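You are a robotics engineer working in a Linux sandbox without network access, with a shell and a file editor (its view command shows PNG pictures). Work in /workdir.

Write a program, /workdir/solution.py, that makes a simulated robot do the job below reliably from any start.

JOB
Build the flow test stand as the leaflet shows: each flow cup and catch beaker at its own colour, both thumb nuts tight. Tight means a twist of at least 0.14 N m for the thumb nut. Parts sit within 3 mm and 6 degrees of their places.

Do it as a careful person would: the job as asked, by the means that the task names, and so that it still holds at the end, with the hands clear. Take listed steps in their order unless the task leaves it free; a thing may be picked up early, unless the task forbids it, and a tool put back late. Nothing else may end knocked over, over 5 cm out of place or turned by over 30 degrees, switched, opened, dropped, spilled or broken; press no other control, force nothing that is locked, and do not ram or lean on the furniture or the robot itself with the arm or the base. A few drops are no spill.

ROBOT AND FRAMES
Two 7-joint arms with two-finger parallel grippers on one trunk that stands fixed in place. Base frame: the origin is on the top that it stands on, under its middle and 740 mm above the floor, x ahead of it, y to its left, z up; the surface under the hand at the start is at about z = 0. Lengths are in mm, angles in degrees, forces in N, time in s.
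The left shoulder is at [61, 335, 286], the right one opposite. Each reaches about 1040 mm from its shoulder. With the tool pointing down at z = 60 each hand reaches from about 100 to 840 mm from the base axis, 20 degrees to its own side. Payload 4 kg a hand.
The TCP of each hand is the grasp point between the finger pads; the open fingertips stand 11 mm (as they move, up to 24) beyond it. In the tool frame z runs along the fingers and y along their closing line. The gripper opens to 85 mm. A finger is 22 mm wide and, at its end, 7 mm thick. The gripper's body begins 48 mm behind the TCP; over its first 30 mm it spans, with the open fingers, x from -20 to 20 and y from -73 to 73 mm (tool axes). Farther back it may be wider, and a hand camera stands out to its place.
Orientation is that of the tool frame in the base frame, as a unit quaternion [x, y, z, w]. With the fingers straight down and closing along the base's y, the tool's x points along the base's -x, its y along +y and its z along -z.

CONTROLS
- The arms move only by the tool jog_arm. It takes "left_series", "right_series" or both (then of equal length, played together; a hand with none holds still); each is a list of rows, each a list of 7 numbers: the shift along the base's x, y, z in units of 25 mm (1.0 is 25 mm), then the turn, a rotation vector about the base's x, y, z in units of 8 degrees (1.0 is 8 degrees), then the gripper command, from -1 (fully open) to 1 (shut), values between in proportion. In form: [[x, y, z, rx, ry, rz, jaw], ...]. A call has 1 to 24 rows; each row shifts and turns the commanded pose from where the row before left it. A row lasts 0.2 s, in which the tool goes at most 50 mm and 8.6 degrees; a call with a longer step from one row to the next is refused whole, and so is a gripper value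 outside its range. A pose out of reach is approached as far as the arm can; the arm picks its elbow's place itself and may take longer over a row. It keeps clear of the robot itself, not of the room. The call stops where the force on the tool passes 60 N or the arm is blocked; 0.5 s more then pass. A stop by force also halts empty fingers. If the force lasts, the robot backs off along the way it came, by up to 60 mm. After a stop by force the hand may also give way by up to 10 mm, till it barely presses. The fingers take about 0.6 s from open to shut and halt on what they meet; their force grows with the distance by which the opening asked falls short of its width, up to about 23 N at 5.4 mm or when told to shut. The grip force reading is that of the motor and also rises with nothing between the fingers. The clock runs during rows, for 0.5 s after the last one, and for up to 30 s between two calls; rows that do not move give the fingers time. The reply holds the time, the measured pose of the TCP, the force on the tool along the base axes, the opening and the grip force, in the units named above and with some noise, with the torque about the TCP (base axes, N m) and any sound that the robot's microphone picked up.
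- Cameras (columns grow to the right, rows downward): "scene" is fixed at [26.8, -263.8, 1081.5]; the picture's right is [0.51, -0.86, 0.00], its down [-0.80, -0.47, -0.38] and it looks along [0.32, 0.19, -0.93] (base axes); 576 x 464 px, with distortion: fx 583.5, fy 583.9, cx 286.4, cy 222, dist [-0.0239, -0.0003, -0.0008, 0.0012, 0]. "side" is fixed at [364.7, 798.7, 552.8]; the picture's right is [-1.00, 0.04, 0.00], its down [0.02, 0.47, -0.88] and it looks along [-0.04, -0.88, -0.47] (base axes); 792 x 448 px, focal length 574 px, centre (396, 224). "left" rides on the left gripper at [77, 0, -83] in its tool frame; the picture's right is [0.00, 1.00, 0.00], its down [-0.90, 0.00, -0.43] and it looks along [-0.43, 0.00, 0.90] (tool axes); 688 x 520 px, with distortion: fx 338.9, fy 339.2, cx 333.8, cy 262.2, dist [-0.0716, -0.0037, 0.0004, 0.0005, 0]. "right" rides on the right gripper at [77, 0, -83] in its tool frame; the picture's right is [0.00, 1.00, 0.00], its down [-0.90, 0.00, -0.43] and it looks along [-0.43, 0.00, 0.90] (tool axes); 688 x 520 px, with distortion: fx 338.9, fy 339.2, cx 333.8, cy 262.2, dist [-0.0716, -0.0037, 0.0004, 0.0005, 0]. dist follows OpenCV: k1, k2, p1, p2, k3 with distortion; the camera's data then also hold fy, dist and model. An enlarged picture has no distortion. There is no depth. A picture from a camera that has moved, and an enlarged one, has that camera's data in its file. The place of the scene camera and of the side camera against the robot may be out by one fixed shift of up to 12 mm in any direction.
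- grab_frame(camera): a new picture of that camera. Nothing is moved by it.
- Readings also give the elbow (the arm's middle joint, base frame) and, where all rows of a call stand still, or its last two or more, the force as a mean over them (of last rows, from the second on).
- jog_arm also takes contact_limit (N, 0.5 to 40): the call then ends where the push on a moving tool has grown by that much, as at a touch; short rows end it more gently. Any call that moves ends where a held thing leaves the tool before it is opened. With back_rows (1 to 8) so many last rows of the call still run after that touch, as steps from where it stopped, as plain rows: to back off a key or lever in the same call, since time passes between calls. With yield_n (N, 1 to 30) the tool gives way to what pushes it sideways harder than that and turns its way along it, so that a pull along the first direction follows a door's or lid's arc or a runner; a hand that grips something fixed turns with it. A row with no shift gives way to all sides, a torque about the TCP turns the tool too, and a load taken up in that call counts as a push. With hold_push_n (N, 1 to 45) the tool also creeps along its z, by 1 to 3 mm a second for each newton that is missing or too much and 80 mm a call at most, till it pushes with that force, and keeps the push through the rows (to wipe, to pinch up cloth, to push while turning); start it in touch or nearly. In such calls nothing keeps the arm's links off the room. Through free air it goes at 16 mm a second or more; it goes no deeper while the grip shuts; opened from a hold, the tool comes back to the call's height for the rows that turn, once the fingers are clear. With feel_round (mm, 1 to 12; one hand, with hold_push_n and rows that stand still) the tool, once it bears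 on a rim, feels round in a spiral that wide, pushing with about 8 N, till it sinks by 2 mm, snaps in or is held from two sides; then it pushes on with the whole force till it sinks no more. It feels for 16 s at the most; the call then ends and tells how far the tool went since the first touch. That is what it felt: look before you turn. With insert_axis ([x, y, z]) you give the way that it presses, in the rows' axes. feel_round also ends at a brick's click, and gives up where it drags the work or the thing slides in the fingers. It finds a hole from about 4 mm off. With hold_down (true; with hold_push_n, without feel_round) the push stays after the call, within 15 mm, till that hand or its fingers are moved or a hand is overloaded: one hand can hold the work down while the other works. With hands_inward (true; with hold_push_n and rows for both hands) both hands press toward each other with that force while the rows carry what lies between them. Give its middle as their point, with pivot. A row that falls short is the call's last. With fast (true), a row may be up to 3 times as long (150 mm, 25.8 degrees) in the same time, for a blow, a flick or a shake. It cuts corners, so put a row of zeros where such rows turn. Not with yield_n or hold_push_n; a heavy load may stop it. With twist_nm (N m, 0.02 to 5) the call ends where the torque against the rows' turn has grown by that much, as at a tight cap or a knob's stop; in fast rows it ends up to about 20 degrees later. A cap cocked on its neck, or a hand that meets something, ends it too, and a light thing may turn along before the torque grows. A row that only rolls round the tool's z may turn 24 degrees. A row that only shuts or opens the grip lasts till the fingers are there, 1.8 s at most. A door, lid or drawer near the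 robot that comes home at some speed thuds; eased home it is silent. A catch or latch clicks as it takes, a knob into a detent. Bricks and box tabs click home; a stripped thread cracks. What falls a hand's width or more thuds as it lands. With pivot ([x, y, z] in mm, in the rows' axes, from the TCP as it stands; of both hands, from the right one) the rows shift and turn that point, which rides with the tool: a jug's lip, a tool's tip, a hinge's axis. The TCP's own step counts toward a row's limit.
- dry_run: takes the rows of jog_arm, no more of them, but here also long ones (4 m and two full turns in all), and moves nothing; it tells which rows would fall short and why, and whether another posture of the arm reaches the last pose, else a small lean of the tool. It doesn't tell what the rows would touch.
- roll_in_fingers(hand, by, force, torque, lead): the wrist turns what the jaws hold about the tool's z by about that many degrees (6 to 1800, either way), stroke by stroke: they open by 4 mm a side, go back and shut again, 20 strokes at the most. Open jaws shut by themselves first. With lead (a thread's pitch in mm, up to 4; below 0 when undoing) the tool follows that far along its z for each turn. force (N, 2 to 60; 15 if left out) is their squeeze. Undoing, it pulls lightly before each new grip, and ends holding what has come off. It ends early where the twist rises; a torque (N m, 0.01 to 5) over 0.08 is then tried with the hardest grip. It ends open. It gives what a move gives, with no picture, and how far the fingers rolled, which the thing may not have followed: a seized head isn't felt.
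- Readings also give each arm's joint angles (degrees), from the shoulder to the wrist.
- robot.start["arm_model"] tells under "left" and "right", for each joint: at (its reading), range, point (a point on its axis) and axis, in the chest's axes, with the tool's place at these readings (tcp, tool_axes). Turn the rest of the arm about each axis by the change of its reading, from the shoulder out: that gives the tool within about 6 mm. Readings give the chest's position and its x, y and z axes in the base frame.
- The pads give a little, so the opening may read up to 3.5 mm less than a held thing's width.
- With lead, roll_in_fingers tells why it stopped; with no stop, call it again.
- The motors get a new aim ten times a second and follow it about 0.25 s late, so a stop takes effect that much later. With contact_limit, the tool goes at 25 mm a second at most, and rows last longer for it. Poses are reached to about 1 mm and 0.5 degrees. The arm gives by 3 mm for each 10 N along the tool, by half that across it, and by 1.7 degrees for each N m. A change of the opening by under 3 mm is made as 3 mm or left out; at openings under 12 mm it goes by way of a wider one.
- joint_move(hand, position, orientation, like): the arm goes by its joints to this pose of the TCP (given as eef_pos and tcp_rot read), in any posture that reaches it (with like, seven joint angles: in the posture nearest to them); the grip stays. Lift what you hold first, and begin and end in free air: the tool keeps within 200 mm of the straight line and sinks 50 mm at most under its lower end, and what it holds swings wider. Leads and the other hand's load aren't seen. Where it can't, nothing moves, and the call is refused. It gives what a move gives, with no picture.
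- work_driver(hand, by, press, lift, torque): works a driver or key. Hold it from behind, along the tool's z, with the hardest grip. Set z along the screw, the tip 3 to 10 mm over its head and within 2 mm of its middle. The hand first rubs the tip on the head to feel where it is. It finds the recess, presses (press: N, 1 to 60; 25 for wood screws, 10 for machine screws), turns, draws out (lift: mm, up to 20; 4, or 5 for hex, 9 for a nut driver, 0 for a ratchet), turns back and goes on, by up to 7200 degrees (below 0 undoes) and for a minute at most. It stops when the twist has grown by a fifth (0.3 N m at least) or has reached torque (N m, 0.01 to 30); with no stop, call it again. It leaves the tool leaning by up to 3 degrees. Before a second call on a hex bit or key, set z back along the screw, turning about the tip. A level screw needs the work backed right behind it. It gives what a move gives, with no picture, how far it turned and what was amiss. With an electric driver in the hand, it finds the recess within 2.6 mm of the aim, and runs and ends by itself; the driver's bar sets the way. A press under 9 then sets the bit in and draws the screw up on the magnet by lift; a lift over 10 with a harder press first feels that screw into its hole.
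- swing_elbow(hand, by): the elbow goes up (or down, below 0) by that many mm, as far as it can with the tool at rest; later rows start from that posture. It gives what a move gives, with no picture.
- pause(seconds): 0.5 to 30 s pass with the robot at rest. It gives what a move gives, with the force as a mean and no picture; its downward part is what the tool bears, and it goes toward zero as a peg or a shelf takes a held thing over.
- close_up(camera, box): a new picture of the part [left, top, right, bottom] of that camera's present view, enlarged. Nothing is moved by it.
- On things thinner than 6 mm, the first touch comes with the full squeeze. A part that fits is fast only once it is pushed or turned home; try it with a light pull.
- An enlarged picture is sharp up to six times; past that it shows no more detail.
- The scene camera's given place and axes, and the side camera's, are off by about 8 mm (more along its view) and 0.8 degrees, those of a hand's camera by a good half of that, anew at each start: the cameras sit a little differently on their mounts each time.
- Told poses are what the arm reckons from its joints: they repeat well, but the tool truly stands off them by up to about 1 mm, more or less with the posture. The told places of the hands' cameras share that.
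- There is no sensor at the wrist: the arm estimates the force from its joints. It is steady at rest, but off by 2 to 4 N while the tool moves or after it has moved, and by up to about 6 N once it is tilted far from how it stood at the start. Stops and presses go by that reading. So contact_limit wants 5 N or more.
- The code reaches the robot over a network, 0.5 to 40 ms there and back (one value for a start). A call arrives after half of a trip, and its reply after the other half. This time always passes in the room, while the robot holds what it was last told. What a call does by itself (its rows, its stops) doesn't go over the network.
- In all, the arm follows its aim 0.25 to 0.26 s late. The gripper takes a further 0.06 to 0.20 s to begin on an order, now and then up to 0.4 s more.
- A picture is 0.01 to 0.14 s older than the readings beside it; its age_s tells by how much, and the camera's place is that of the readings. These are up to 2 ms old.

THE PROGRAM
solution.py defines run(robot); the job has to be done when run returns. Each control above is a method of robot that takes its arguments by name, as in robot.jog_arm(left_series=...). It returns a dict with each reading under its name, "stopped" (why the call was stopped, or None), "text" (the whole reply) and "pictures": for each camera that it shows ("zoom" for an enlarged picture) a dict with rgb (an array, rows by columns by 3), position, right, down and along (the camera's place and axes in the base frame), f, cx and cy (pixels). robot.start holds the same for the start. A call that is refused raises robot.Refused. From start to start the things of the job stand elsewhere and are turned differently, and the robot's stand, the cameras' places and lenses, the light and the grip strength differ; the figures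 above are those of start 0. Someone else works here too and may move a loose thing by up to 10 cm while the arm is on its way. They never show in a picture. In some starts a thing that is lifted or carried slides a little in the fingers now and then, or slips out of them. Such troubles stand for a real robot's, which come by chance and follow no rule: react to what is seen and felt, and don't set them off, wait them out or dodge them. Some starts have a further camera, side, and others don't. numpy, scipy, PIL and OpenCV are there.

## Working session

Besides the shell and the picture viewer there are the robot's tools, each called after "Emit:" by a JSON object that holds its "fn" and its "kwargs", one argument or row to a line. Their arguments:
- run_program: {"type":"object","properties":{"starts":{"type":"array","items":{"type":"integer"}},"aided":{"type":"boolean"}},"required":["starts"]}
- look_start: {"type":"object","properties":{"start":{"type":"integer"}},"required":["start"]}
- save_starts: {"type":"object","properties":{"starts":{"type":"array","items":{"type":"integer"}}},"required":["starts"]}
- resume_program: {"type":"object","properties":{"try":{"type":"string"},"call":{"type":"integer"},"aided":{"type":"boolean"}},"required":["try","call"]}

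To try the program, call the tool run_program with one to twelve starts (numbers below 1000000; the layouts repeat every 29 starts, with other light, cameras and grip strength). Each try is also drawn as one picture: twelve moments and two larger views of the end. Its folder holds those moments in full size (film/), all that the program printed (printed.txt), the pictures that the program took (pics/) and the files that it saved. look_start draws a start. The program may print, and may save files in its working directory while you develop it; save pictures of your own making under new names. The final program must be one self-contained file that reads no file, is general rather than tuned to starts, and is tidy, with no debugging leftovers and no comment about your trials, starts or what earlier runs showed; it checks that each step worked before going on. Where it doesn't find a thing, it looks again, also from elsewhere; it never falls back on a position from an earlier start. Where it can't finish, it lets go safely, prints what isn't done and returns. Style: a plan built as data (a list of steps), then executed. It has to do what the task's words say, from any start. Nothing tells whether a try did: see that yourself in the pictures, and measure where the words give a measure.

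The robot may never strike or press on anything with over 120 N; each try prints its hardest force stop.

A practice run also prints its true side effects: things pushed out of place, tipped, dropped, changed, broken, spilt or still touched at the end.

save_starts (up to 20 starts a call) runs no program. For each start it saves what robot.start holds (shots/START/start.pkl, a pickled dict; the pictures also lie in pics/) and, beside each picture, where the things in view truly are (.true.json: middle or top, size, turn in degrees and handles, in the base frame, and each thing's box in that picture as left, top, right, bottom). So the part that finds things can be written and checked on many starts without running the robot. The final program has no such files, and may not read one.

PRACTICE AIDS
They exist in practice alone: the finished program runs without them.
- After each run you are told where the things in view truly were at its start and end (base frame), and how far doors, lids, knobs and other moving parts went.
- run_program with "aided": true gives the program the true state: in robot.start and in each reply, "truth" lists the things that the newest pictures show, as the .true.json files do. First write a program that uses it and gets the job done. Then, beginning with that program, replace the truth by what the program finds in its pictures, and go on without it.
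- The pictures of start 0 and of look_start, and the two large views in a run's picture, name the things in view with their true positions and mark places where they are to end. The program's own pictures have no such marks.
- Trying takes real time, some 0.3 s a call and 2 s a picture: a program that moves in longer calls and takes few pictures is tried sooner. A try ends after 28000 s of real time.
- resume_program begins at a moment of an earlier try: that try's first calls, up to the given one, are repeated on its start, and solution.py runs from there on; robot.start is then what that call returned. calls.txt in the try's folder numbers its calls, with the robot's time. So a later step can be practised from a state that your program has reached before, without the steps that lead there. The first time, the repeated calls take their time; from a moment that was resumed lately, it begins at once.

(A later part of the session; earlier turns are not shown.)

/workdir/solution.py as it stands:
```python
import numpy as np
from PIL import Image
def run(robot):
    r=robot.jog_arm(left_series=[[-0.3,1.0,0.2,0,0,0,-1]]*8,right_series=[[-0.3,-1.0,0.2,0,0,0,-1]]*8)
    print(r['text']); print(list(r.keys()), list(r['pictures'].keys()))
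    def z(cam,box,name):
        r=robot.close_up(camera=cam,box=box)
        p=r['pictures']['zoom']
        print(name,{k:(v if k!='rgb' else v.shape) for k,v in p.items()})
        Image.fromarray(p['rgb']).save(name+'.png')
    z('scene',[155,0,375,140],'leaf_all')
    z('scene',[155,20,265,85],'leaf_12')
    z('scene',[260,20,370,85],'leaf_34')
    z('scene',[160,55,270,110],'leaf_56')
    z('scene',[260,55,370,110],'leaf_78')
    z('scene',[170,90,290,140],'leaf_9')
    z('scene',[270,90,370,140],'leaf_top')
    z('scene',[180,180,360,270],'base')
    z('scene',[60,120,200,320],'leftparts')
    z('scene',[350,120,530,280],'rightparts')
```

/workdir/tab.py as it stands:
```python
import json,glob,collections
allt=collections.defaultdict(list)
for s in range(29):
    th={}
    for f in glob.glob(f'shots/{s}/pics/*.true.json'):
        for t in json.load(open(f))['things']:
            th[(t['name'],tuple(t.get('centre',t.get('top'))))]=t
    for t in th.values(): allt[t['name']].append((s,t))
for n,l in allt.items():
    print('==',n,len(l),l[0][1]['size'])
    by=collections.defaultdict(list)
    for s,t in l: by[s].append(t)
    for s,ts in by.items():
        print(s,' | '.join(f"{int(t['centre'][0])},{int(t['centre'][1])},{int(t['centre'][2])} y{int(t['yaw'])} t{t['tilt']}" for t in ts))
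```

Emit:
{"fn": "run_program", "kwargs": {
  "starts": [6],
  "aided": true
}}

```text
start 6: the program ran to its end; ended at 4 s after 11 calls; force stops 0; side effects: none; picture: runs/003_start6/film.png
truly, at the start (base frame, mm): stand leg middle [618.0, -398.0, 8.0], turned -79.0 degrees; stand leg middle [401.0, -604.0, 8.0], turned 133.0 degrees; cup bridge middle [493.0, -90.0, 23.0], turned -90.0 degrees; catch beaker middle [436.0, -314.0, 30.0], turned -65.0 degrees; flow cup middle [335.0, 145.0, 39.0], turned -90.0 degrees; cup plunger middle [247.0, 142.0, 49.0], turned 13.0 degrees; catch beaker middle [276.0, -298.0, 30.0], turned 100.0 degrees; flow cup middle [487.0, 145.0, 39.0], turned -90.0 degrees; cup plunger middle [335.0, 257.0, 24.0], turned -130.0 degrees; catch beaker middle [507.0, -338.0, 30.0], turned -137.0 degrees; flow cup middle [170.0, 159.0, 28.0], turned 113.0 degrees; cup plunger middle [442.0, 253.0, 24.0], turned -122.0 degrees; catch beaker middle [335.0, -325.0, 30.0], turned -90.0 degrees; flow cup middle [411.0, 145.0, 39.0], turned -90.0 degrees; cup plunger middle [522.0, 340.0, 24.0], turned -41.0 degrees; ruled plate middle [373.0, -480.0, 44.0], turned 0.0 degrees
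truly, at the end (base frame, mm): stand leg middle [618.0, -398.0, 8.0], turned -79.0 degrees; stand leg middle [401.0, -604.0, 8.0], turned 133.0 degrees; cup bridge middle [493.0, -90.0, 23.0], turned -90.0 degrees; catch beaker middle [436.0, -314.0, 30.0], turned -65.0 degrees; flow cup middle [335.0, 145.0, 39.0], turned -90.0 degrees; cup plunger middle [247.0, 142.0, 49.0], turned 13.0 degrees; catch beaker middle [276.0, -298.0, 30.0], turned 100.0 degrees; flow cup middle [487.0, 145.0, 39.0], turned -90.0 degrees; cup plunger middle [335.0, 257.0, 24.0], turned -130.0 degrees; catch beaker middle [507.0, -338.0, 30.0], turned -137.0 degrees; flow cup middle [170.0, 159.0, 28.0], turned 113.0 degrees; cup plunger middle [442.0, 253.0, 24.0], turned -122.0 degrees; catch beaker middle [335.0, -325.0, 30.0], turned -90.0 degrees; flow cup middle [411.0, 145.0, 39.0], turned -90.0 degrees; cup plunger middle [522.0, 340.0, 24.0], turned -41.0 degrees; ruled plate middle [373.0, -480.0, 44.0], turned 0.0 degrees
rray([ 0.2284, -0.0022, -0.9736]), 'f': 1334.7, 'cx': 344.6, 'cy': 627.5, 'age_s': 0.05, 'rgb': (461, 576, 3)}
leaf_12 {'position': array([  86.5, -124. , 1122.6]), 'right': array([-0.0097, -1.    ,  0.    ]), 'down': array([-0.9735,  0.0095, -0.2284]), 'along': array([ 0.2284, -0.0022, -0.9736]), 'f': 2666.4, 'cx': 687.6, 'cy': 1114.6, 'age_s': 0.043, 'rgb': (461, 576, 3)}
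leaf_34 {'position': array([  86.5, -124. , 1122.6]), 'right': array([-0.0097, -1.    ,  0.    ]), 'down': array([-0.9735,  0.0095, -0.2284]), 'along': array([ 0.2284, -0.0022, -0.9736]), 'f': 2676.7, 'cx': 138.5, 'cy': 1116.7, 'age_s': 0.026, 'rgb': (461, 576, 3)}
leaf_56 {'position': array([  86.5, -124. , 1122.6]), 'right': array([-0.0097, -1.    ,  0.    ]), 'down': array([-0.9735,  0.0095, -0.2284]), 'along': array([ 0.2284, -0.0022, -0.9736]), 'f': 2668.5, 'cx': 661.3, 'cy': 957.9, 'age_s': 0.042, 'rgb': (461, 576, 3)}
leaf_78 {'position': array([  86.5, -124. , 1122.6]), 'right': array([-0.0097, -1.    ,  0.    ]), 'down': array([-0.9735,  0.0095, -0.2284]), 'along': array([ 0.2284, -0.0022, -0.9736]), 'f': 2678.9, 'cx': 138.6, 'cy': 960.1, 'age_s': 0.035, 'rgb': (461, 576, 3)}
leaf_9 {'position': array([  86.5, -124. , 1122.6]), 'right': array([-0.0097, -1.    ,  0.    ]), 'down': array([-0.9735,  0.0095, -0.2284]), 'along': array([ 0.2284, -0.0022, -0.9736]), 'f': 2451.4, 'cx': 558.6, 'cy': 742.6, 'age_s': 0.042, 'rgb': (461, 576, 3)}
leaf_top {'position': array([  86.5, -124. , 1122.6]), 'right': array([-0.0097, -1.    ,  0.    ]), 'down': array([-0.9735,  0.0095, -0.2284]), 'along': array([ 0.2284, -0.0022, -0.9736]), 'f': 2947.7, 'cx': 94.8, 'cy': 845.6, 'age_s': 0.025, 'rgb': (461, 576, 3)}
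base {'position': array([  86.5, -124. , 1122.6]), 'right': array([-0.0097, -1.    ,  0.    ]), 'down': array([-0.9735,  0.0095, -0.2284]), 'along': array([ 0.2284, -0.0022, -0.9736]), 'f': 1638.2, 'cx': 340.6, 'cy': 220.5, 'age_s': 0.028, 'rgb': (461, 576, 3)}
leftparts {'position': array([  86.5, -124. , 1122.6]), 'right': array([-0.0097, -1.    ,  0.    ]), 'down': array([-0.9735,  0.0095, -0.2284]), 'along': array([ 0.2284, -0.0022, -0.9736]), 'f': 1174.0, 'cx': 648.2, 'cy': 234.6, 'age_s': 0.054, 'rgb': (461, 576, 3)}
rightparts {'position': array([  86.5, -124. , 1122.6]), 'right': array([-0.0097, -1.    ,  0.    ]), 'down': array([-0.9735,  0.0095, -0.2284]), 'along': array([ 0.2284, -0.0022, -0.9736]), 'f': 1470.3, 'cx': -154.2, 'cy': 293.4, 'age_s': 0.047, 'rgb': (461, 576, 3)}
```

```bash
cd /workdir; ls runs/003_start6 runs/003_start6/*/; cat runs/003_start6/calls.txt; head -c 2500 runs/003_start6/printed.txt
cat > mont.py <<'E'
import sys
from PIL import Image
def mont(out,files,cols=3,scale=1.0):
    ims=[Image.open(f).convert('RGB') for f in files]
    W=max(i.size[0] for i in ims);H=max(i.size[1] for i in ims)
    rows=(len(ims)+cols-1)//cols
    o=Image.new('RGB',(W*cols,H*rows))
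    for k,i in enumerate(ims): o.paste(i,((k%cols)*W,(k//cols)*H))
    if scale!=1: o=o.resize((int(o.size[0]*scale),int(o.size[1]*scale)),Image.LANCZOS)
    o.save(out)
if __name__=='__main__':
    mont(sys.argv[1],sys.argv[4:],int(sys.argv[2]),float(sys.argv[3]))
E
cd runs/003_start6; python3 ../../mont.py ../../m0.png 3 1 leaf_12.png leaf_34.png leaf_56.png leaf_78.png leaf_9.png leaf_top.png;  python3 ../../mont.py ../../m1.png 3 1 base.png leftparts.png rightparts.png
```

```text
runs/003_start6:
base.png
calls.txt
film
film.png
leaf_12.png
leaf_34.png
leaf_56.png
leaf_78.png
leaf_9.png
leaf_all.png
leaf_top.png
leftparts.png
pics
printed.txt
rightparts.png
solution.py

runs/003_start6/film/:
00_0s.png
01_0s.png
02_0s.png
03_0s.png
04_0s.png
05_0s.png
06_4s.png
07_4s.png
08_4s.png
09_4s.png
10_4s.png
11_4s.png

runs/003_start6/pics/:
000_left.json
000_left.png
000_right.json
000_right.png
000_scene.json
000_scene.png
000_side.json
000_side.png
002_zoom.json
002_zoom.png
003_zoom.json
003_zoom.png
004_zoom.json
004_zoom.png
005_zoom.json
005_zoom.png
006_zoom.json
006_zoom.png
007_zoom.json
007_zoom.png
008_zoom.json
008_zoom.png
009_zoom.json
009_zoom.png
010_zoom.json
010_zoom.png
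011_zoom.json
011_zoom.png
1 2.6 s jog_arm
2 2.6 s close_up
3 2.8 s close_up
4 3.0 s close_up
5 3.1 s close_up
6 3.3 s close_up
7 3.4 s close_up
8 3.5 s close_up
9 3.7 s close_up
10 3.9 s close_up
11 4.0 s close_up
time_s: 2.6
left_eef_pos: [378.0, 338.3, 361.7]
left_tcp_rot: [0.0, 1.0, -0.001, 0.0]
left_force: [0.4, -1.0, -0.7]
left_wrist_torque: [0.05, 0.14, 0.02]
left_grip_width: 85.2
left_grip_force: 0.1
left_joint angles: [-66.6, 6.3, -70.6, 94.2, 5.9, 83.8, 175.4]
left_elbow: [67.0, 371.2, 705.2]
right_eef_pos: [409.6, -473.9, 381.3]
right_tcp_rot: [0.0, 1.0, 0.001, 0.001]
right_force: [0.6, 3.3, -2.2]
right_wrist_torque: [-0.39, -0.05, 0.01]
right_grip_width: 85.2
right_grip_force: 0.1
right_joint angles: [-74.9, 30.5, -88.9, 81.7, 30.6, 96.5, 170.1]
right_elbow: [102.9, -534.0, 652.0]
left joints allow a turn about the tool's z of: [60.0, -350.0]
right joints allow a turn about the tool's z of: [360.0, -30.0]
chest position: [-0.1, -0.1, 285.8]
chest axes: [[1.0, 0.0, 0.0], [0.0, 1.0, 0.0], [0.0, 0.0, 1.0]]
['stopped', 'text', 'time_s', 'left_eef_pos', 'left_tcp_rot', 'left_force', 'left_wrist_torque', 'left_grip_width', 'left_grip_force', 'left_joint angles', 'left_elbow', 'right_eef_pos', 'right_tcp_rot', 'right_force', 'right_wrist_torque', 'right_grip_width', 'right_grip_force', 'right_joint angles', 'right_elbow', "left joints allow a turn about the tool's z of", "right joints allow a turn about the tool's z of", 'chest position', 'chest axes', 'truth', 'pictures'] []
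leaf_all {'position': array([  86.5, -124. , 1122.6]), 'right': array([-0.0097, -1.    ,  0.    ]), 'down': array([-0.9735,  0.0095, -0.2284]), 'along': array([ 0.2284, -0.0022, -0.9736]), 'f': 1334.7, 'cx': 344.6, 'cy': 627.5, 'age_s': 0.05, 'rgb': (461, 576, 3)}
leaf_12 {'position': array([  86.5, -124. , 1122.6]), 'right': array([-0.0097, -1.    ,  0.    ]), 'down': array([-0.9735,  0.0095, -0.2284]), 'along': array([ 0.2284, -0.0022, -0.9736]), 'f': 2666.4, 'cx': 687.6, 'cy': 1114.6, 'age_s': 0.043, 'rgb': (461, 576, 3)}
leaf_34 {'position': array([  86.5, -124. , 1122.6]), 'right': array([-0.0097, -1.    ,  0.    ]), 'down': array([-0.9735,  0.0095, -0.2284]), 'along': array([ 0.2284, -0.0022, -0.9736]), 'f': 2676.7, 'cx': 138.5, 'cy': 1116.7, 'age_s': 0.026, 'rgb': (461, 576, 3)}
leaf_56 {'position': array([  86.5, -124. , 1122.6]), 'right': array([-0.0097, -1.    ,  0.    ]), 'down': array([-0.9735,  0.0095, -0.2284]), 'along': array([ 0.2284, -0.0022, -0.9736]), 'f': 2668.5, 'cx': 661.3, 'cy': 957.9, 'age_s': 0.042, 'rgb': (461, 576, 3)}
leaf_78 {'position': array([  86.5, -124. , 1122.6]), 'right': array([-0.0097, -1.    ,  0.    ]), 'down': array([-0.9735,  0.0095, -0.2284]), 'alo
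```

View /workdir/m0.png

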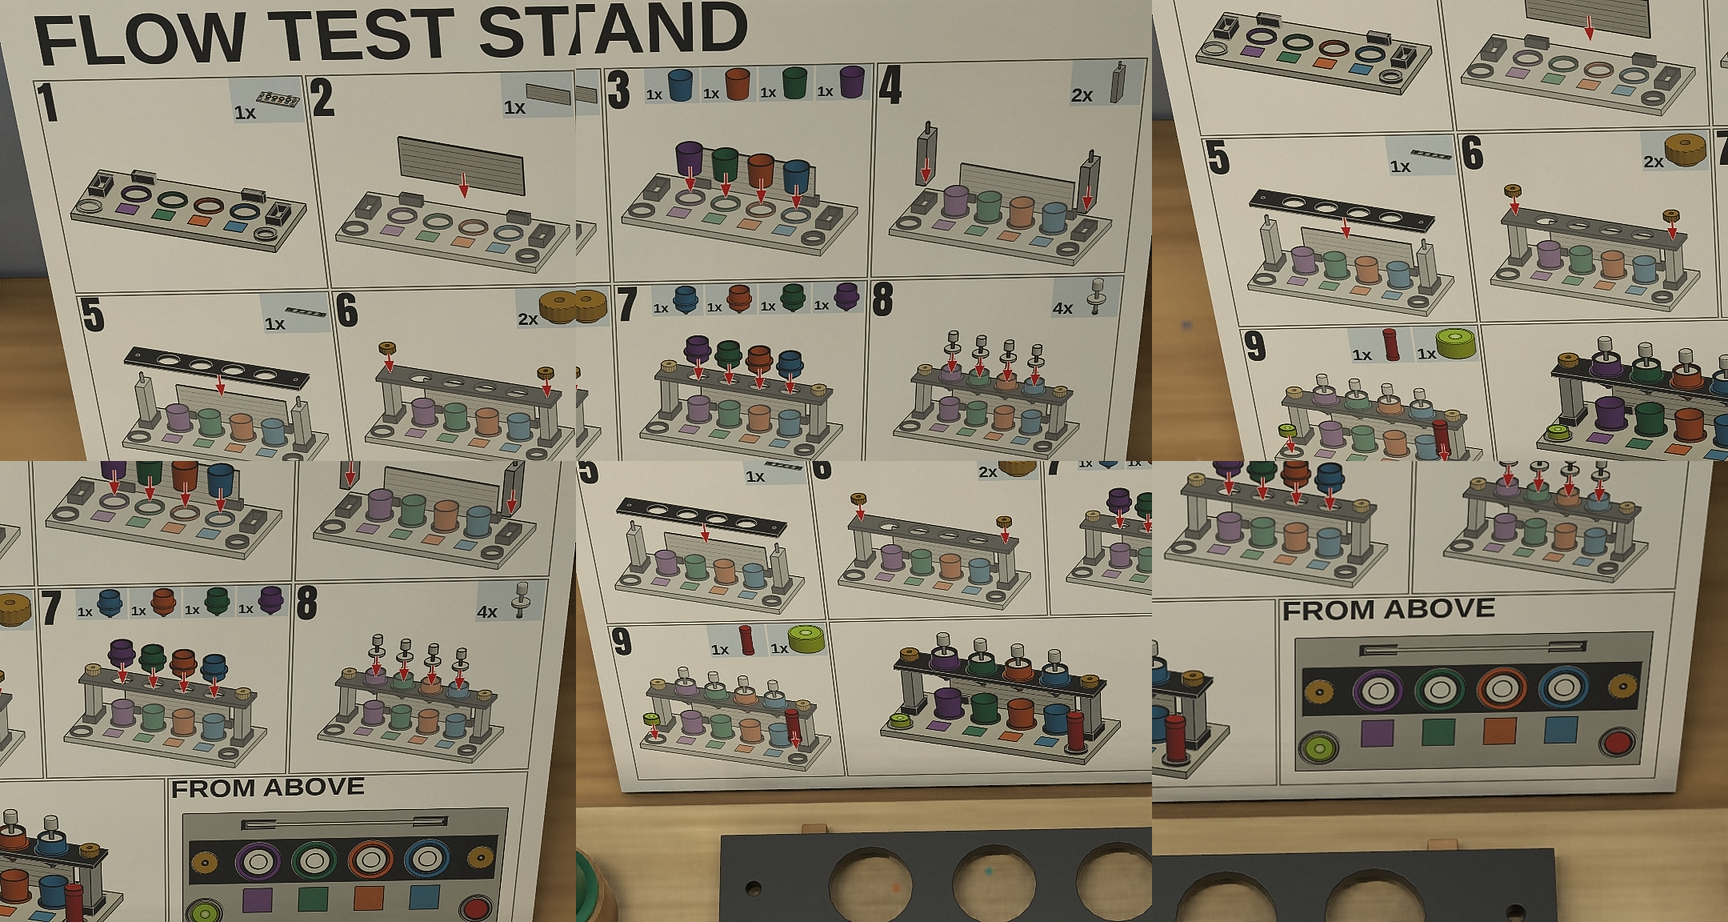

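View /workdir/m1.png

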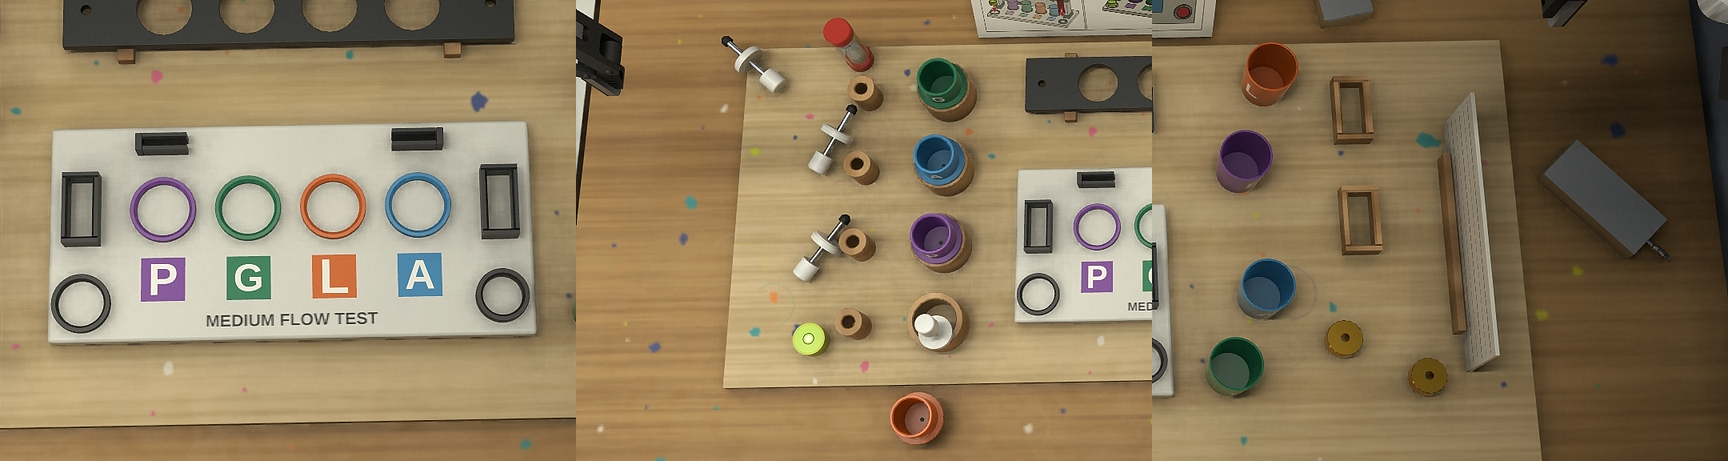

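```bash
mkdir -p /workdir/dev; cd /workdir
cat > dev/xlib.py <<'E'
import numpy as np, pickle, time
from PIL import Image
from scipy.spatial.transform import Rotation as Rot
DOWN=np.diag([-1.,1,-1])
def Rz(a): return Rot.from_euler('z',a,degrees=True).as_matrix()
def Ry(a): return Rot.from_euler('y',a,degrees=True).as_matrix()
def Rx(a): return Rot.from_euler('x',a,degrees=True).as_matrix()
class X:
    def __init__(s,robot):
        s.r=robot; s.last=robot.start; s.jaw={'left':-1,'right':-1}; s.log=[]
    def pose(s,h):
        return np.array(s.last[h+'_eef_pos'],float),Rot.from_quat(s.last[h+'_tcp_rot']).as_matrix()
    def go(s,h,p=None,R=None,jaw=None,step=45,astep=8,hold=0,**kw):
        p0,R0=s.pose(h)
        p=p0 if p is None else np.array(p,float); R=R0 if R is None else R
        if jaw is not None: s.jaw[h]=jaw
        d=p-p0; rv=Rot.from_matrix(R@R0.T).as_rotvec(degrees=True)
        n=int(max(1,np.ceil(np.linalg.norm(d)/step),np.ceil(np.linalg.norm(rv)/astep)))
        rows=[list(d/n/25)+list(rv/n/8)+[s.jaw[h]]]*n+[[0]*6+[s.jaw[h]]]*hold
        for i in range(0,len(rows),24):
            s.last=s.r.jog_arm(**{h+'_series':[[float(v) for v in r] for r in rows[i:i+24]]},**kw)
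            if s.last['stopped']: print('STOPPED',s.last['stopped']); break
        p1,R1=s.pose(h)
        print(h,'go',np.round(p,1),'err',np.round(p1-p,1),np.round(Rot.from_matrix(R1@R.T).as_rotvec(degrees=True),2),'q',s.last[h+'_joint angles'],'t',s.last['time_s'],'F',s.last[h+'_force'],'w',s.last[h+'_grip_width'])
        return s.last
    def shot(s,cam,name,box=None):
        r=s.r.grab_frame(camera=cam) if box is None else s.r.close_up(camera=cam,box=[int(b) for b in box])
        p=r['pictures'][cam if box is None else 'zoom']
        rec={k:v for k,v in r.items() if k not in('pictures',)}
        rec['pic']=p; rec['cam']=cam
        pickle.dump(rec,open(name+'.pkl','wb'))
        Image.fromarray(p['rgb']).save(name+'.png')
        return p
    def cam_R(s,along,yaw=None):
        pass
def proj(p,X):
    X=np.atleast_2d(X)-p['position']; z=X@p['along']
    x=X@p['right']/z; y=X@p['down']/z
    if 'dist' in p:
        k1,k2,p1,p2,k3=p['dist']; r2=x*x+y*y; g=1+k1*r2+k2*r2*r2
        x,y=x*g+2*p1*x*y+p2*(r2+2*x*x),y*g+p1*(r2+2*y*y)+2*p2*x*y
    return np.c_[p['f']*x+p['cx'],p.get('fy',p['f'])*y+p['cy']]
E
cat > dev/e1.py <<'E'
def run(robot):
    x=X(robot)
    # base seen from several poses by both hands
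    x.go('right',[420,-480,330],DOWN)
    k=0
    for h in ('left','right'):
        for (p,yaw,pitch) in [([350,-90,170],0,10),([330,-20,130],35,0),([330,-160,130],-35,0),([350,-90,120],0,-20),([400,-90,200],0,25)]:
            x.go(h,p,Rz(yaw)@Ry(pitch)@DOWN)
            x.shot(h,f'b{k:02d}'); x.shot(h,f'bz{k:02d}',[130,0,560,330]); k+=1
        x.go(h,[400,300 if h=='left' else -400,300],DOWN)
    r=robot.dry_run(left_series=[[-10,0,-10,0,0,0,-1],[0,0,0,0,4,0,-1]])
    print({k:v for k,v in r.items() if k!='truth'})
    r=robot.dry_run(right_series=[[-10,29,-10,0,0,0,-1]])
    print({k:v for k,v in r.items() if k!='truth'})
E
cat dev/xlib.py dev/e1.py > solution.py
```

```text
(no output)
```

Emit:
{"fn": "run_program", "kwargs": {
  "starts": [6]
}}

```text
start 6: the program ran to its end; ended at 33 s after 35 calls; force stops 0; side effects: none; picture: runs/004_start6/film.png
truly, at the start (base frame, mm): stand leg middle [618.0, -398.0, 8.0], turned -79.0 degrees; stand leg middle [401.0, -604.0, 8.0], turned 133.0 degrees; cup bridge middle [493.0, -90.0, 23.0], turned -90.0 degrees; catch beaker middle [436.0, -314.0, 30.0], turned -65.0 degrees; flow cup middle [335.0, 145.0, 39.0], turned -90.0 degrees; cup plunger middle [247.0, 142.0, 49.0], turned 13.0 degrees; catch beaker middle [276.0, -298.0, 30.0], turned 100.0 degrees; flow cup middle [487.0, 145.0, 39.0], turned -90.0 degrees; cup plunger middle [335.0, 257.0, 24.0], turned -130.0 degrees; catch beaker middle [507.0, -338.0, 30.0], turned -137.0 degrees; flow cup middle [170.0, 159.0, 28.0], turned 113.0 degrees; cup plunger middle [442.0, 253.0, 24.0], turned -122.0 degrees; catch beaker middle [335.0, -325.0, 30.0], turned -90.0 degrees; flow cup middle [411.0, 145.0, 39.0],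 turned -90.0 degrees; cup plunger middle [522.0, 340.0, 24.0], turned -41.0 degrees; ruled plate middle [373.0, -480.0, 44.0], turned 0.0 degrees
truly, at the end (base frame, mm): stand leg middle [618.0, -398.0, 8.0], turned -79.0 degrees; stand leg middle [401.0, -604.0, 8.0], turned 133.0 degrees; cup bridge middle [493.0, -90.0, 23.0], turned -90.0 degrees; catch beaker middle [436.0, -314.0, 30.0], turned -65.0 degrees; flow cup middle [335.0, 145.0, 39.0], turned -90.0 degrees; cup plunger middle [247.0, 142.0, 49.0], turned 13.0 degrees; catch beaker middle [276.0, -298.0, 30.0], turned 100.0 degrees; flow cup middle [487.0, 145.0, 39.0], turned -90.0 degrees; cup plunger middle [335.0, 257.0, 24.0], turned -130.0 degrees; catch beaker middle [507.0, -338.0, 30.0], turned -137.0 degrees; flow cup middle [170.0, 159.0, 28.0], turned 113.0 degrees; cup plunger middle [442.0, 253.0, 24.0], turned -122.0 degrees; catch beaker middle [335.0, -325.0, 30.0], turned -90.0 degrees; flow cup middle [411.0, 145.0, 39.0], turned -90.0 degrees; cup plunger middle [522.0, 340.0, 24.0], turned -41.0 degrees; ruled plate middle [373.0, -480.0, 44.0], turned 0.0 degrees
-0.6 -0.5 -0.4] [-0.12 -0.24 -0.1 ] q [29.6, 44.7, -40.2, 77.4, 19.4, 71.6, 111.1] t 4.4 F [-1.1, 2.5, -0.5] w 85.2
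left go [330. -20. 130.] err [0.  1.  0.6] [-0.1   0.33  0.17] q [32.9, 33.1, -28.2, 101.6, 19.3, 50.2, 75.1] t 6.4 F [-0.7, 0.5, -1.1] w 85.2
left go [ 330. -160.  130.] err [-0.1 -0.6 -0.3] [ 0.22 -0.07 -0.02] q [39.6, 50.7, -43.5, 75.3, 35.2, 67.8, 129.4] t 9.2 F [-1.3, 0.8, -1.1] w 85.2
left go [350. -90. 120.] err [1.3 0.4 0.8] [-0.47 -0.28  0.03] q [50.4, 36.6, -23.8, 100.7, 47.2, 47.4, 77.3] t 11.4 F [-0.5, -0.8, -1.7] w 85.2
left go [400. -90. 200.] err [-0.9 -0.6 -0.1] [ 0.12 -0.04 -0.5 ] q [26.7, 56.8, -43.1, 51.5, 14.0, 95.3, 121.6] t 13.6 F [-1.7, 2.6, -3.3] w 85.2
left go [400. 300. 300.] err [-0.4  0.6 -0.2] [-0.23  0.11  0.23] q [-38.6, 10.2, -50.4, 100.7, 8.0, 73.0, 166.1] t 16.6 F [0.3, 1.6, 0.9] w 85.2
right go [350. -90. 170.] err [-0.5  1.4 -0.7] [-0.35 -0.13 -0.08] q [-5.0, 41.0, -65.0, 102.5, 31.1, 67.6, 109.8] t 19.2 F [0.5, 0.6, 0.6] w 85.2
right go [330. -20. 130.] err [-0.4 -2.2 -0.1] [0.3  0.57 0.02] q [7.4, 45.3, -66.3, 107.1, 47.3, 61.1, 121.9] t 22.0 F [-0.6, 0.9, 0.7] w 85.2
right go [ 330. -160.  130.] err [ 0.  -0.3  0.3] [-0.25 -0.04 -0.02] q [-8.3, 27.5, -54.0, 123.3, 32.5, 44.8, 78.2] t 25.1 F [0.0, 2.0, 0.5] w 85.2
right go [350. -90. 120.] err [-0.2  0.7  0.3] [-0.25 -0.15  0.07] q [18.3, 27.2, -45.1, 128.3, 65.2, 40.3, 67.0] t 27.3 F [-0.7, 1.4, 0.9] w 85.2
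right go [400. -90. 200.] err [-0.8  0.7 -0.3] [ 0.05 -0.18  0.22] q [-4.3, 53.0, -65.8, 79.7, 26.4, 89.7, 120.2] t 30.5 F [0.2, 2.4, -0.5] w 85.2
right go [ 400. -400.  300.] err [-0.1 -0.6 -0.4] [ 0.34  0.23 -0.23] q [-70.4, 33.8, -92.7, 99.2, 33.6, 84.0, 152.8] t 33.3 F [-0.1, 3.9, -0.4] w 85.2
{'stopped': None, 'text': 'left hand would fall short: row 1, 2 (row 1: joint 4 at its end (1 is at the shoulder); short by 118.0 mm and 0.0 degrees; another posture of the arm reaches the last pose)', 'left hand would fall short': 'row 1, 2 (row 1: joint 4 at its end (1 is at the shoulder); short by 118.0 mm and 0.0 degrees; another posture of the arm reaches the last pose)', 'pictures': {}}
{'stopped': None, 'text': 'right hand would fall short: row 1 (row 1: the arm would meet the other arm; short by 83.0 mm and 0.0 degrees; no clear posture reaches the last pose from here)', 'right hand would fall short': 'row 1 (row 1: the arm would meet the other arm; short by 83.0 mm and 0.0 degrees; no clear posture reaches the last pose from here)', 'pictures': {}}
```

```bash
cd /workdir; d=$(ls -d runs/* | tail -1); cat $d/printed.txt; cd $d; python3 ../../mont.py ../../m0.png 3 0.8 b00.png b01.png b02.png b03.png bz03.png bz04.png
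```

```text
right go [ 420. -480.  330.] err [ 1.2  0.4 -0.2] [0. 0. 0.] q [-73.2, 36.1, -89.1, 88.0, 36.1, 91.1, 165.1] t 2.3 F [-1.4, 1.8, -0.2] w 85.2
left go [350. -90. 170.] err [-0.6 -0.5 -0.4] [-0.12 -0.24 -0.1 ] q [29.6, 44.7, -40.2, 77.4, 19.4, 71.6, 111.1] t 4.4 F [-1.1, 2.5, -0.5] w 85.2
left go [330. -20. 130.] err [0.  1.  0.6] [-0.1   0.33  0.17] q [32.9, 33.1, -28.2, 101.6, 19.3, 50.2, 75.1] t 6.4 F [-0.7, 0.5, -1.1] w 85.2
left go [ 330. -160.  130.] err [-0.1 -0.6 -0.3] [ 0.22 -0.07 -0.02] q [39.6, 50.7, -43.5, 75.3, 35.2, 67.8, 129.4] t 9.2 F [-1.3, 0.8, -1.1] w 85.2
left go [350. -90. 120.] err [1.3 0.4 0.8] [-0.47 -0.28  0.03] q [50.4, 36.6, -23.8, 100.7, 47.2, 47.4, 77.3] t 11.4 F [-0.5, -0.8, -1.7] w 85.2
left go [400. -90. 200.] err [-0.9 -0.6 -0.1] [ 0.12 -0.04 -0.5 ] q [26.7, 56.8, -43.1, 51.5, 14.0, 95.3, 121.6] t 13.6 F [-1.7, 2.6, -3.3] w 85.2
left go [400. 300. 300.] err [-0.4  0.6 -0.2] [-0.23  0.11  0.23] q [-38.6, 10.2, -50.4, 100.7, 8.0, 73.0, 166.1] t 16.6 F [0.3, 1.6, 0.9] w 85.2
right go [350. -90. 170.] err [-0.5  1.4 -0.7] [-0.35 -0.13 -0.08] q [-5.0, 41.0, -65.0, 102.5, 31.1, 67.6, 109.8] t 19.2 F [0.5, 0.6, 0.6] w 85.2
right go [330. -20. 130.] err [-0.4 -2.2 -0.1] [0.3  0.57 0.02] q [7.4, 45.3, -66.3, 107.1, 47.3, 61.1, 121.9] t 22.0 F [-0.6, 0.9, 0.7] w 85.2
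right go [ 330. -160.  130.] err [ 0.  -0.3  0.3] [-0.25 -0.04 -0.02] q [-8.3, 27.5, -54.0, 123.3, 32.5, 44.8, 78.2] t 25.1 F [0.0, 2.0, 0.5] w 85.2
right go [350. -90. 120.] err [-0.2  0.7  0.3] [-0.25 -0.15  0.07] q [18.3, 27.2, -45.1, 128.3, 65.2, 40.3, 67.0] t 27.3 F [-0.7, 1.4, 0.9] w 85.2
right go [400. -90. 200.] err [-0.8  0.7 -0.3] [ 0.05 -0.18  0.22] q [-4.3, 53.0, -65.8, 79.7, 26.4, 89.7, 120.2] t 30.5 F [0.2, 2.4, -0.5] w 85.2
right go [ 400. -400.  300.] err [-0.1 -0.6 -0.4] [ 0.34  0.23 -0.23] q [-70.4, 33.8, -92.7, 99.2, 33.6, 84.0, 152.8] t 33.3 F [-0.1, 3.9, -0.4] w 85.2
{'stopped': None, 'text': 'left hand would fall short: row 1, 2 (row 1: joint 4 at its end (1 is at the shoulder); short by 118.0 mm and 0.0 degrees; another posture of the arm reaches the last pose)', 'left hand would fall short': 'row 1, 2 (row 1: joint 4 at its end (1 is at the shoulder); short by 118.0 mm and 0.0 degrees; another posture of the arm reaches the last pose)', 'pictures': {}}
{'stopped': None, 'text': 'right hand would fall short: row 1 (row 1: the arm would meet the other arm; short by 83.0 mm and 0.0 degrees; no clear posture reaches the last pose from here)', 'right hand would fall short': 'row 1 (row 1: the arm would meet the other arm; short by 83.0 mm and 0.0 degrees; no clear posture reaches the last pose from here)', 'pictures': {}}
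```

View /workdir/m0.png

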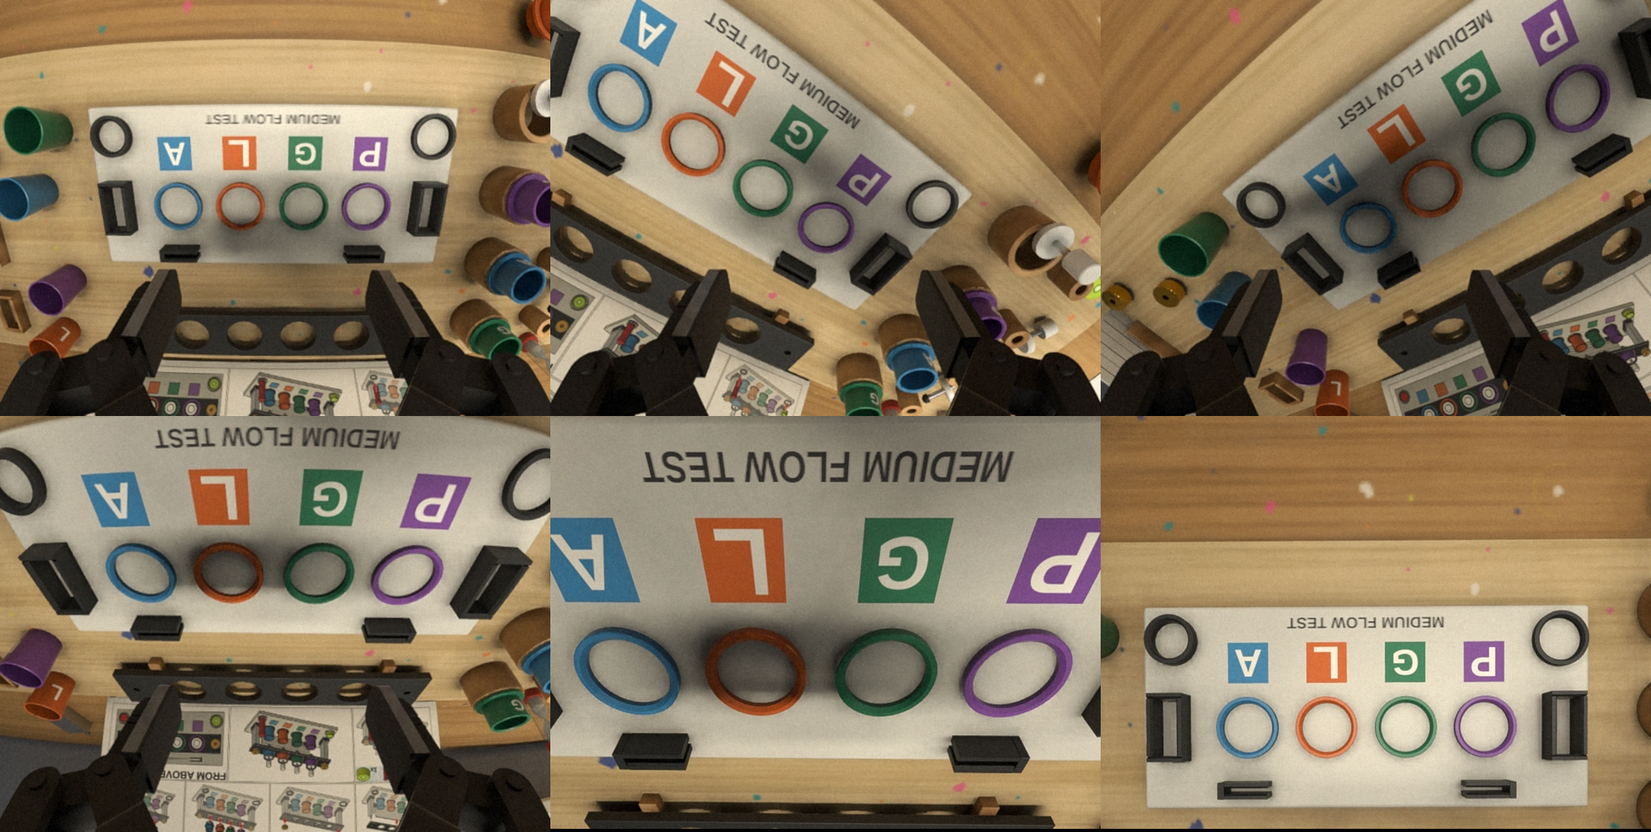

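```bash
cd /workdir; cat > dev/ba.py <<'E'
import sys,pickle,glob,cv2,numpy as np
sys.path.insert(0,'dev')
from xlib import *
from scipy.optimize import least_squares
from scipy.ndimage import map_coordinates, gaussian_filter
def edges(img,uv,n,rng):
    t=np.arange(-rng,rng+.01,.5)
    P=uv[:,None]+n[:,None]*t[None,:,None]
    v=np.stack([map_coordinates(img[...,c],[P[...,1],P[...,0]],order=1,mode='nearest') for c in range(3)],-1)
    g=np.linalg.norm(v[:,2:]-v[:,:-2],axis=-1); k=g.argmax(1).clip(1,g.shape[1]-2); i=np.arange(len(k))
    a,b,c=g[i,k-1],g[i,k],g[i,k+1]; o=np.clip(.5*(a-c)/(a-2*b+c-1e-9),-1,1)
    return t[k+1]+o*.5,b
def squares(p,pred):
    img=gaussian_filter(p['rgb'].astype(float),(.8,.8,0)); out={}
    hsv=cv2.cvtColor(p['rgb'],cv2.COLOR_RGB2HSV)
    m=(cv2.GaussianBlur(hsv[...,1],(5,5),0)>95).astype(np.uint8)
    cs,_=cv2.findContours(m,cv2.RETR_LIST,cv2.CHAIN_APPROX_NONE)
    for k,Q in enumerate(pred):
        q=proj(p,Q); A=abs(cv2.contourArea(q.astype(np.float32)))
        for c in cs:
            if not .6*A<cv2.contourArea(c)<1.5*A or np.linalg.norm(c[:,0].mean(0)-q.mean(0))>.5*A**.5: continue
            ap=cv2.approxPolyDP(c,.08*A**.5,True)[:,0].astype(float)
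            if len(ap)!=4 or ap.min()<4 or (ap[:,0]>img.shape[1]-5).any(): continue
            d=ap.mean(0)-q.mean(0); ap=np.array([ap[np.linalg.norm(ap-d-x,axis=1).argmin()] for x in q])
            L=[]
            for a,b in zip(ap,np.roll(ap,-1,0)):
                s=np.linspace(.12,.88,20)[:,None]; uv=a+(b-a)*s; t=(b-a)/np.linalg.norm(b-a); n=np.tile([t[1],-t[0]],(20,1))
                o,_=edges(img,uv,n,3.5); vx,vy,x0,y0=cv2.fitLine((uv+n*o[:,None]).astype(np.float32),cv2.DIST_HUBER,0,.01,.01)[:,0]
                L.append(np.cross([x0,y0,1],[x0+vx,y0+vy,1]))
            C=np.array([np.cross(L[i-1],L[i]) for i in range(4)]); out[k]=C[:,:2]/C[:,2:]
    return out
def fix(rec,e):
    p=dict(rec['pic']); h=rec['cam']; R=Rot.from_quat(rec[h+'_tcp_rot']).as_matrix()
    dR=Rot.from_rotvec(R@e[3:6],degrees=True).as_matrix()
    p['position']=p['position']+R@e[:3]
    for k in('right','down','along'): p[k]=dR@p[k]
    return p
if __name__=='__main__':
    d=sys.argv[1]; bx,by=float(sys.argv[2]),float(sys.argv[3])
    recs=[pickle.load(open(f,'rb')) for f in sorted(glob.glob(d+'/b*.pkl'))]
    pred=np.array([[[bx-45+a*18,by+y+b*18,21] for a,b in((1,1),(1,-1),(-1,-1),(-1,1))] for y in(90,30,-30,-90)],float)
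    obs=[squares(r['pic'],pred) for r in recs]; print([len(o) for o in obs])
    for r in recs:
        h=r['cam']; R=Rot.from_quat(r[h+'_tcp_rot']).as_matrix()
        if 'dist' in r['pic']: print(h,np.round(R.T@(r['pic']['position']-r[h+'_eef_pos']),2),np.round(R.T@r['pic']['along'],4),np.round(R.T@r['pic']['right'],4))
    def res(x,split=False):
        out=[]
        for r,o in zip(recs,obs):
            p=fix(r,x[:6] if r['cam']=='left' else x[6:12]); z='dist' not in p
            e=[(proj(p,x[12:].reshape(4,4,3)[k])-c+x_off[z])*339/p['f'] for k,c in o.items()]
            if e: out.append(np.concatenate(e))
        return out if split else np.concatenate(out).ravel()
    x_off={True:0,False:0}
    s=least_squares(res,np.r_[np.zeros(12),pred.ravel()],loss='soft_l1')
    print(np.round(s.x[:12],2)); print(np.round(s.x[12:].reshape(16,3),1))
    for e in res(s.x,True): print(np.round(e.mean(0),2),np.round(e.std(0),2))
    np.save(d+'/cal.npy',s.x)
E
python3 dev/ba.py runs/004_start6 355 -90
```

```text
[1, 2, 3, 4, 1, 2, 3, 3, 4, 2, 2, 3, 3, 2, 1, 4, 3, 3, 2, 3]Traceback (most recent call last):
  File "/workdir/dev/ba.py", line 44, in <module>
    h=r['cam']; R=Rot.from_quat(r[h+'_tcp_rot']).as_matrix()
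                                ~^^^^^^^^^^^^^^
KeyError: 'left_tcp_rot'
```

```bash
cd /workdir; python3 - <<'E'
import re
s=open('dev/ba.py').read()
s=s.replace("h=rec['cam']; R=Rot.from_quat(rec[h+'_tcp_rot']).as_matrix()","R=np.c_[p['right'],p['down'],p['along']]")
a=s.index("    for r in recs:\n        h=r['cam']"); b=s.index("    def res(")
s=s[:a]+s[b:]
open('dev/ba.py','w').write(s)
import pickle,numpy as np
from scipy.spatial.transform import Rotation as Rot
print(pickle.load(open('runs/004_start6/b00.pkl','rb')).keys())
for i in range(8):
    d=pickle.load(open(f'shots/{i}/start.pkl','rb'))
    for h in('left','right'):
        p=d['pictures'][h];R=Rot.from_quat(d[h+'_tcp_rot']).as_matrix()
        print(i,h,np.round(R.T@(p['position']-d[h+'_eef_pos']),1),np.round(R.T@p['along'],3),np.round(R.T@p['right'],3),p['f'],p['cx'],p['cy'],p['dist'][0],p['rgb'].shape, list(d['pictures']),d['chest position'])
E
python3 dev/ba.py runs/004_start6 355 -90
```

```text
dict_keys(['stopped', 'text', 'taken', 'pic', 'cam'])
0 left [ 78.3  -0.2 -81.5] [-0.43   0.001  0.903] [ 0.001  1.    -0.001] 338.9 333.8 262.2 -0.0716 (520, 688, 3) ['scene', 'right', 'left', 'side'] [-0.1, 0.1, 285.7]
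0 right [ 78.    0.7 -83.7] [-0.429  0.001  0.903] [ 0.002  1.    -0.   ] 338.9 333.8 262.2 -0.0716 (520, 688, 3) ['scene', 'right', 'left', 'side'] [-0.1, 0.1, 285.7]
1 left [ 77.6   1.4 -81.5] [-0.43   0.     0.903] [0.002 1.    0.001] 338.9 333.8 262.2 -0.0716 (520, 688, 3) ['scene', 'right', 'left', 'side'] [0.0, 0.2, 285.5]
1 right [ 76.2   1.2 -83.5] [-0.43   0.001  0.903] [ 0.002  1.    -0.   ] 338.9 333.8 262.2 -0.0716 (520, 688, 3) ['scene', 'right', 'left', 'side'] [0.0, 0.2, 285.5]
2 left [ 76.    1.2 -82.1] [-0.431  0.001  0.902] [-0.001  1.    -0.002] 338.9 333.8 262.2 -0.0716 (520, 688, 3) ['scene', 'right', 'left', 'side'] [0.1, 0.0, 285.8]
2 right [ 75.8  -0.4 -83.3] [-0.432  0.001  0.902] [ 0.001  1.    -0.001] 338.9 333.8 262.2 -0.0716 (520, 688, 3) ['scene', 'right', 'left', 'side'] [0.1, 0.0, 285.8]
3 left [ 77.5  -1.1 -81.8] [-0.431 -0.     0.902] [0. 1. 0.] 338.9 333.8 262.2 -0.0716 (520, 688, 3) ['scene', 'right', 'left', 'side'] [0.1, -0.1, 285.8]
3 right [ 77.9   0.1 -83.4] [-0.431 -0.002  0.902] [-0.001  1.     0.001] 338.9 333.8 262.2 -0.0716 (520, 688, 3) ['scene', 'right', 'left', 'side'] [0.1, -0.1, 285.8]
4 left [ 78.6   0.1 -81.8] [-0.429 -0.001  0.903] [-0.003  1.     0.   ] 338.9 333.8 262.2 -0.0716 (520, 688, 3) ['scene', 'right', 'left', 'side'] [-0.1, 0.0, 285.8]
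4 right [ 77.6   1.1 -83.4] [-0.43  -0.     0.903] [-0.002  1.    -0.   ] 338.9 333.8 262.2 -0.0716 (520, 688, 3) ['scene', 'right', 'left', 'side'] [-0.1, 0.0, 285.8]
5 left [ 75.4  -0.1 -82.1] [-0.428  0.001  0.904] [-0.001  1.    -0.001] 338.9 333.8 262.2 -0.0716 (520, 688, 3) ['scene', 'right', 'left', 'side'] [0.0, -0.1, 285.8]
5 right [ 76.5  -1.  -83.1] [-0.43   0.001  0.903] [ 0.     1.    -0.001] 338.9 333.8 262.2 -0.0716 (520, 688, 3) ['scene', 'right', 'left', 'side'] [0.0, -0.1, 285.8]
6 left [ 77.9   0.6 -81.8] [-0.431  0.001  0.902] [-0.001  1.    -0.002] 338.9 333.8 262.2 -0.0716 (520, 688, 3) ['scene', 'right', 'left', 'side'] [-0.1, -0.1, 285.8]
6 right [ 77.    1.1 -83.3] [-0.43   0.     0.902] [-0.001  1.    -0.001] 338.9 333.8 262.2 -0.0716 (520, 688, 3) ['scene', 'right', 'left', 'side'] [-0.1, -0.1, 285.8]
7 left [ 78.3  -0.5 -81.7] [-0.431 -0.     0.903] [-0.  1.  0.] 338.9 333.8 262.2 -0.0716 (520, 688, 3) ['scene', 'right', 'left', 'side'] [0.0, -0.2, 285.8]
7 right [ 77.7   0.7 -83.2] [-0.43  -0.     0.903] [0. 1. 0.] 338.9 333.8 262.2 -0.0716 (520, 688, 3) ['scene', 'right', 'left', 'side'] [0.0, -0.2, 285.8]
[1, 2, 3, 4, 1, 2, 3, 3, 4, 2, 2, 3, 3, 2, 1, 4, 3, 3, 2, 3]
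[-1.36 -3.6  -2.89  0.03 -0.49 -0.36  1.03 -5.26  9.38 -0.65 -0.44 -0.66]
[[ 314.    13.2   22.2]
 [ 314.3  -16.4   21.7]
 [ 284.4  -16.2   21.6]
 [ 283.9   11.8   24.1]
 [ 314.1  -44.8   22.2]
 [ 314.1  -74.7   22.4]
 [ 284.3  -74.6   22.3]
 [ 284.3  -44.7   22. ]
 [ 313.8 -102.8   22.9]
 [ 313.9 -132.5   22.9]
 [ 284.3 -132.7   21.9]
 [ 284.3 -102.9   21.8]
 [ 314.  -160.9   22.4]
 [ 314.  -190.7   22.3]
 [ 284.3 -191.    21.8]
 [ 284.3 -161.    21.9]]
[0.08 0.52] [0.36 0.02]
[-0.95 -0.51] [0.12 0.15]
[0.94 0.15] [0.16 0.15]
[0.22 0.43] [0.72 0.22]
[ 0.44 -0.89] [0.09 1.47]
[0.2  0.02] [0.17 0.14]
[0.8  0.65] [0.68 0.56]
[-0.63  0.36] [0.15 0.12]
[-0.07 -0.22] [0.27 0.14]
[ 0.11 -0.46] [0.14 1.07]
[-0.3   0.55] [0.11 0.15]
[-1.01 -0.41] [0.28 0.27]
[ 0.58 -0.41] [0.19 0.12]
[-0.33 -0.16] [0.26 0.13]
[0.06 0.57] [0.11 0.33]
[ 0.15 -0.35] [0.58 0.22]
[0.46 0.31] [0.29 0.28]
[-0.96  0.06] [0.14 0.14]
[ 0.29 -0.4 ] [0.32 0.14]
[-0.21 -0.2 ] [0.09 0.23]
```

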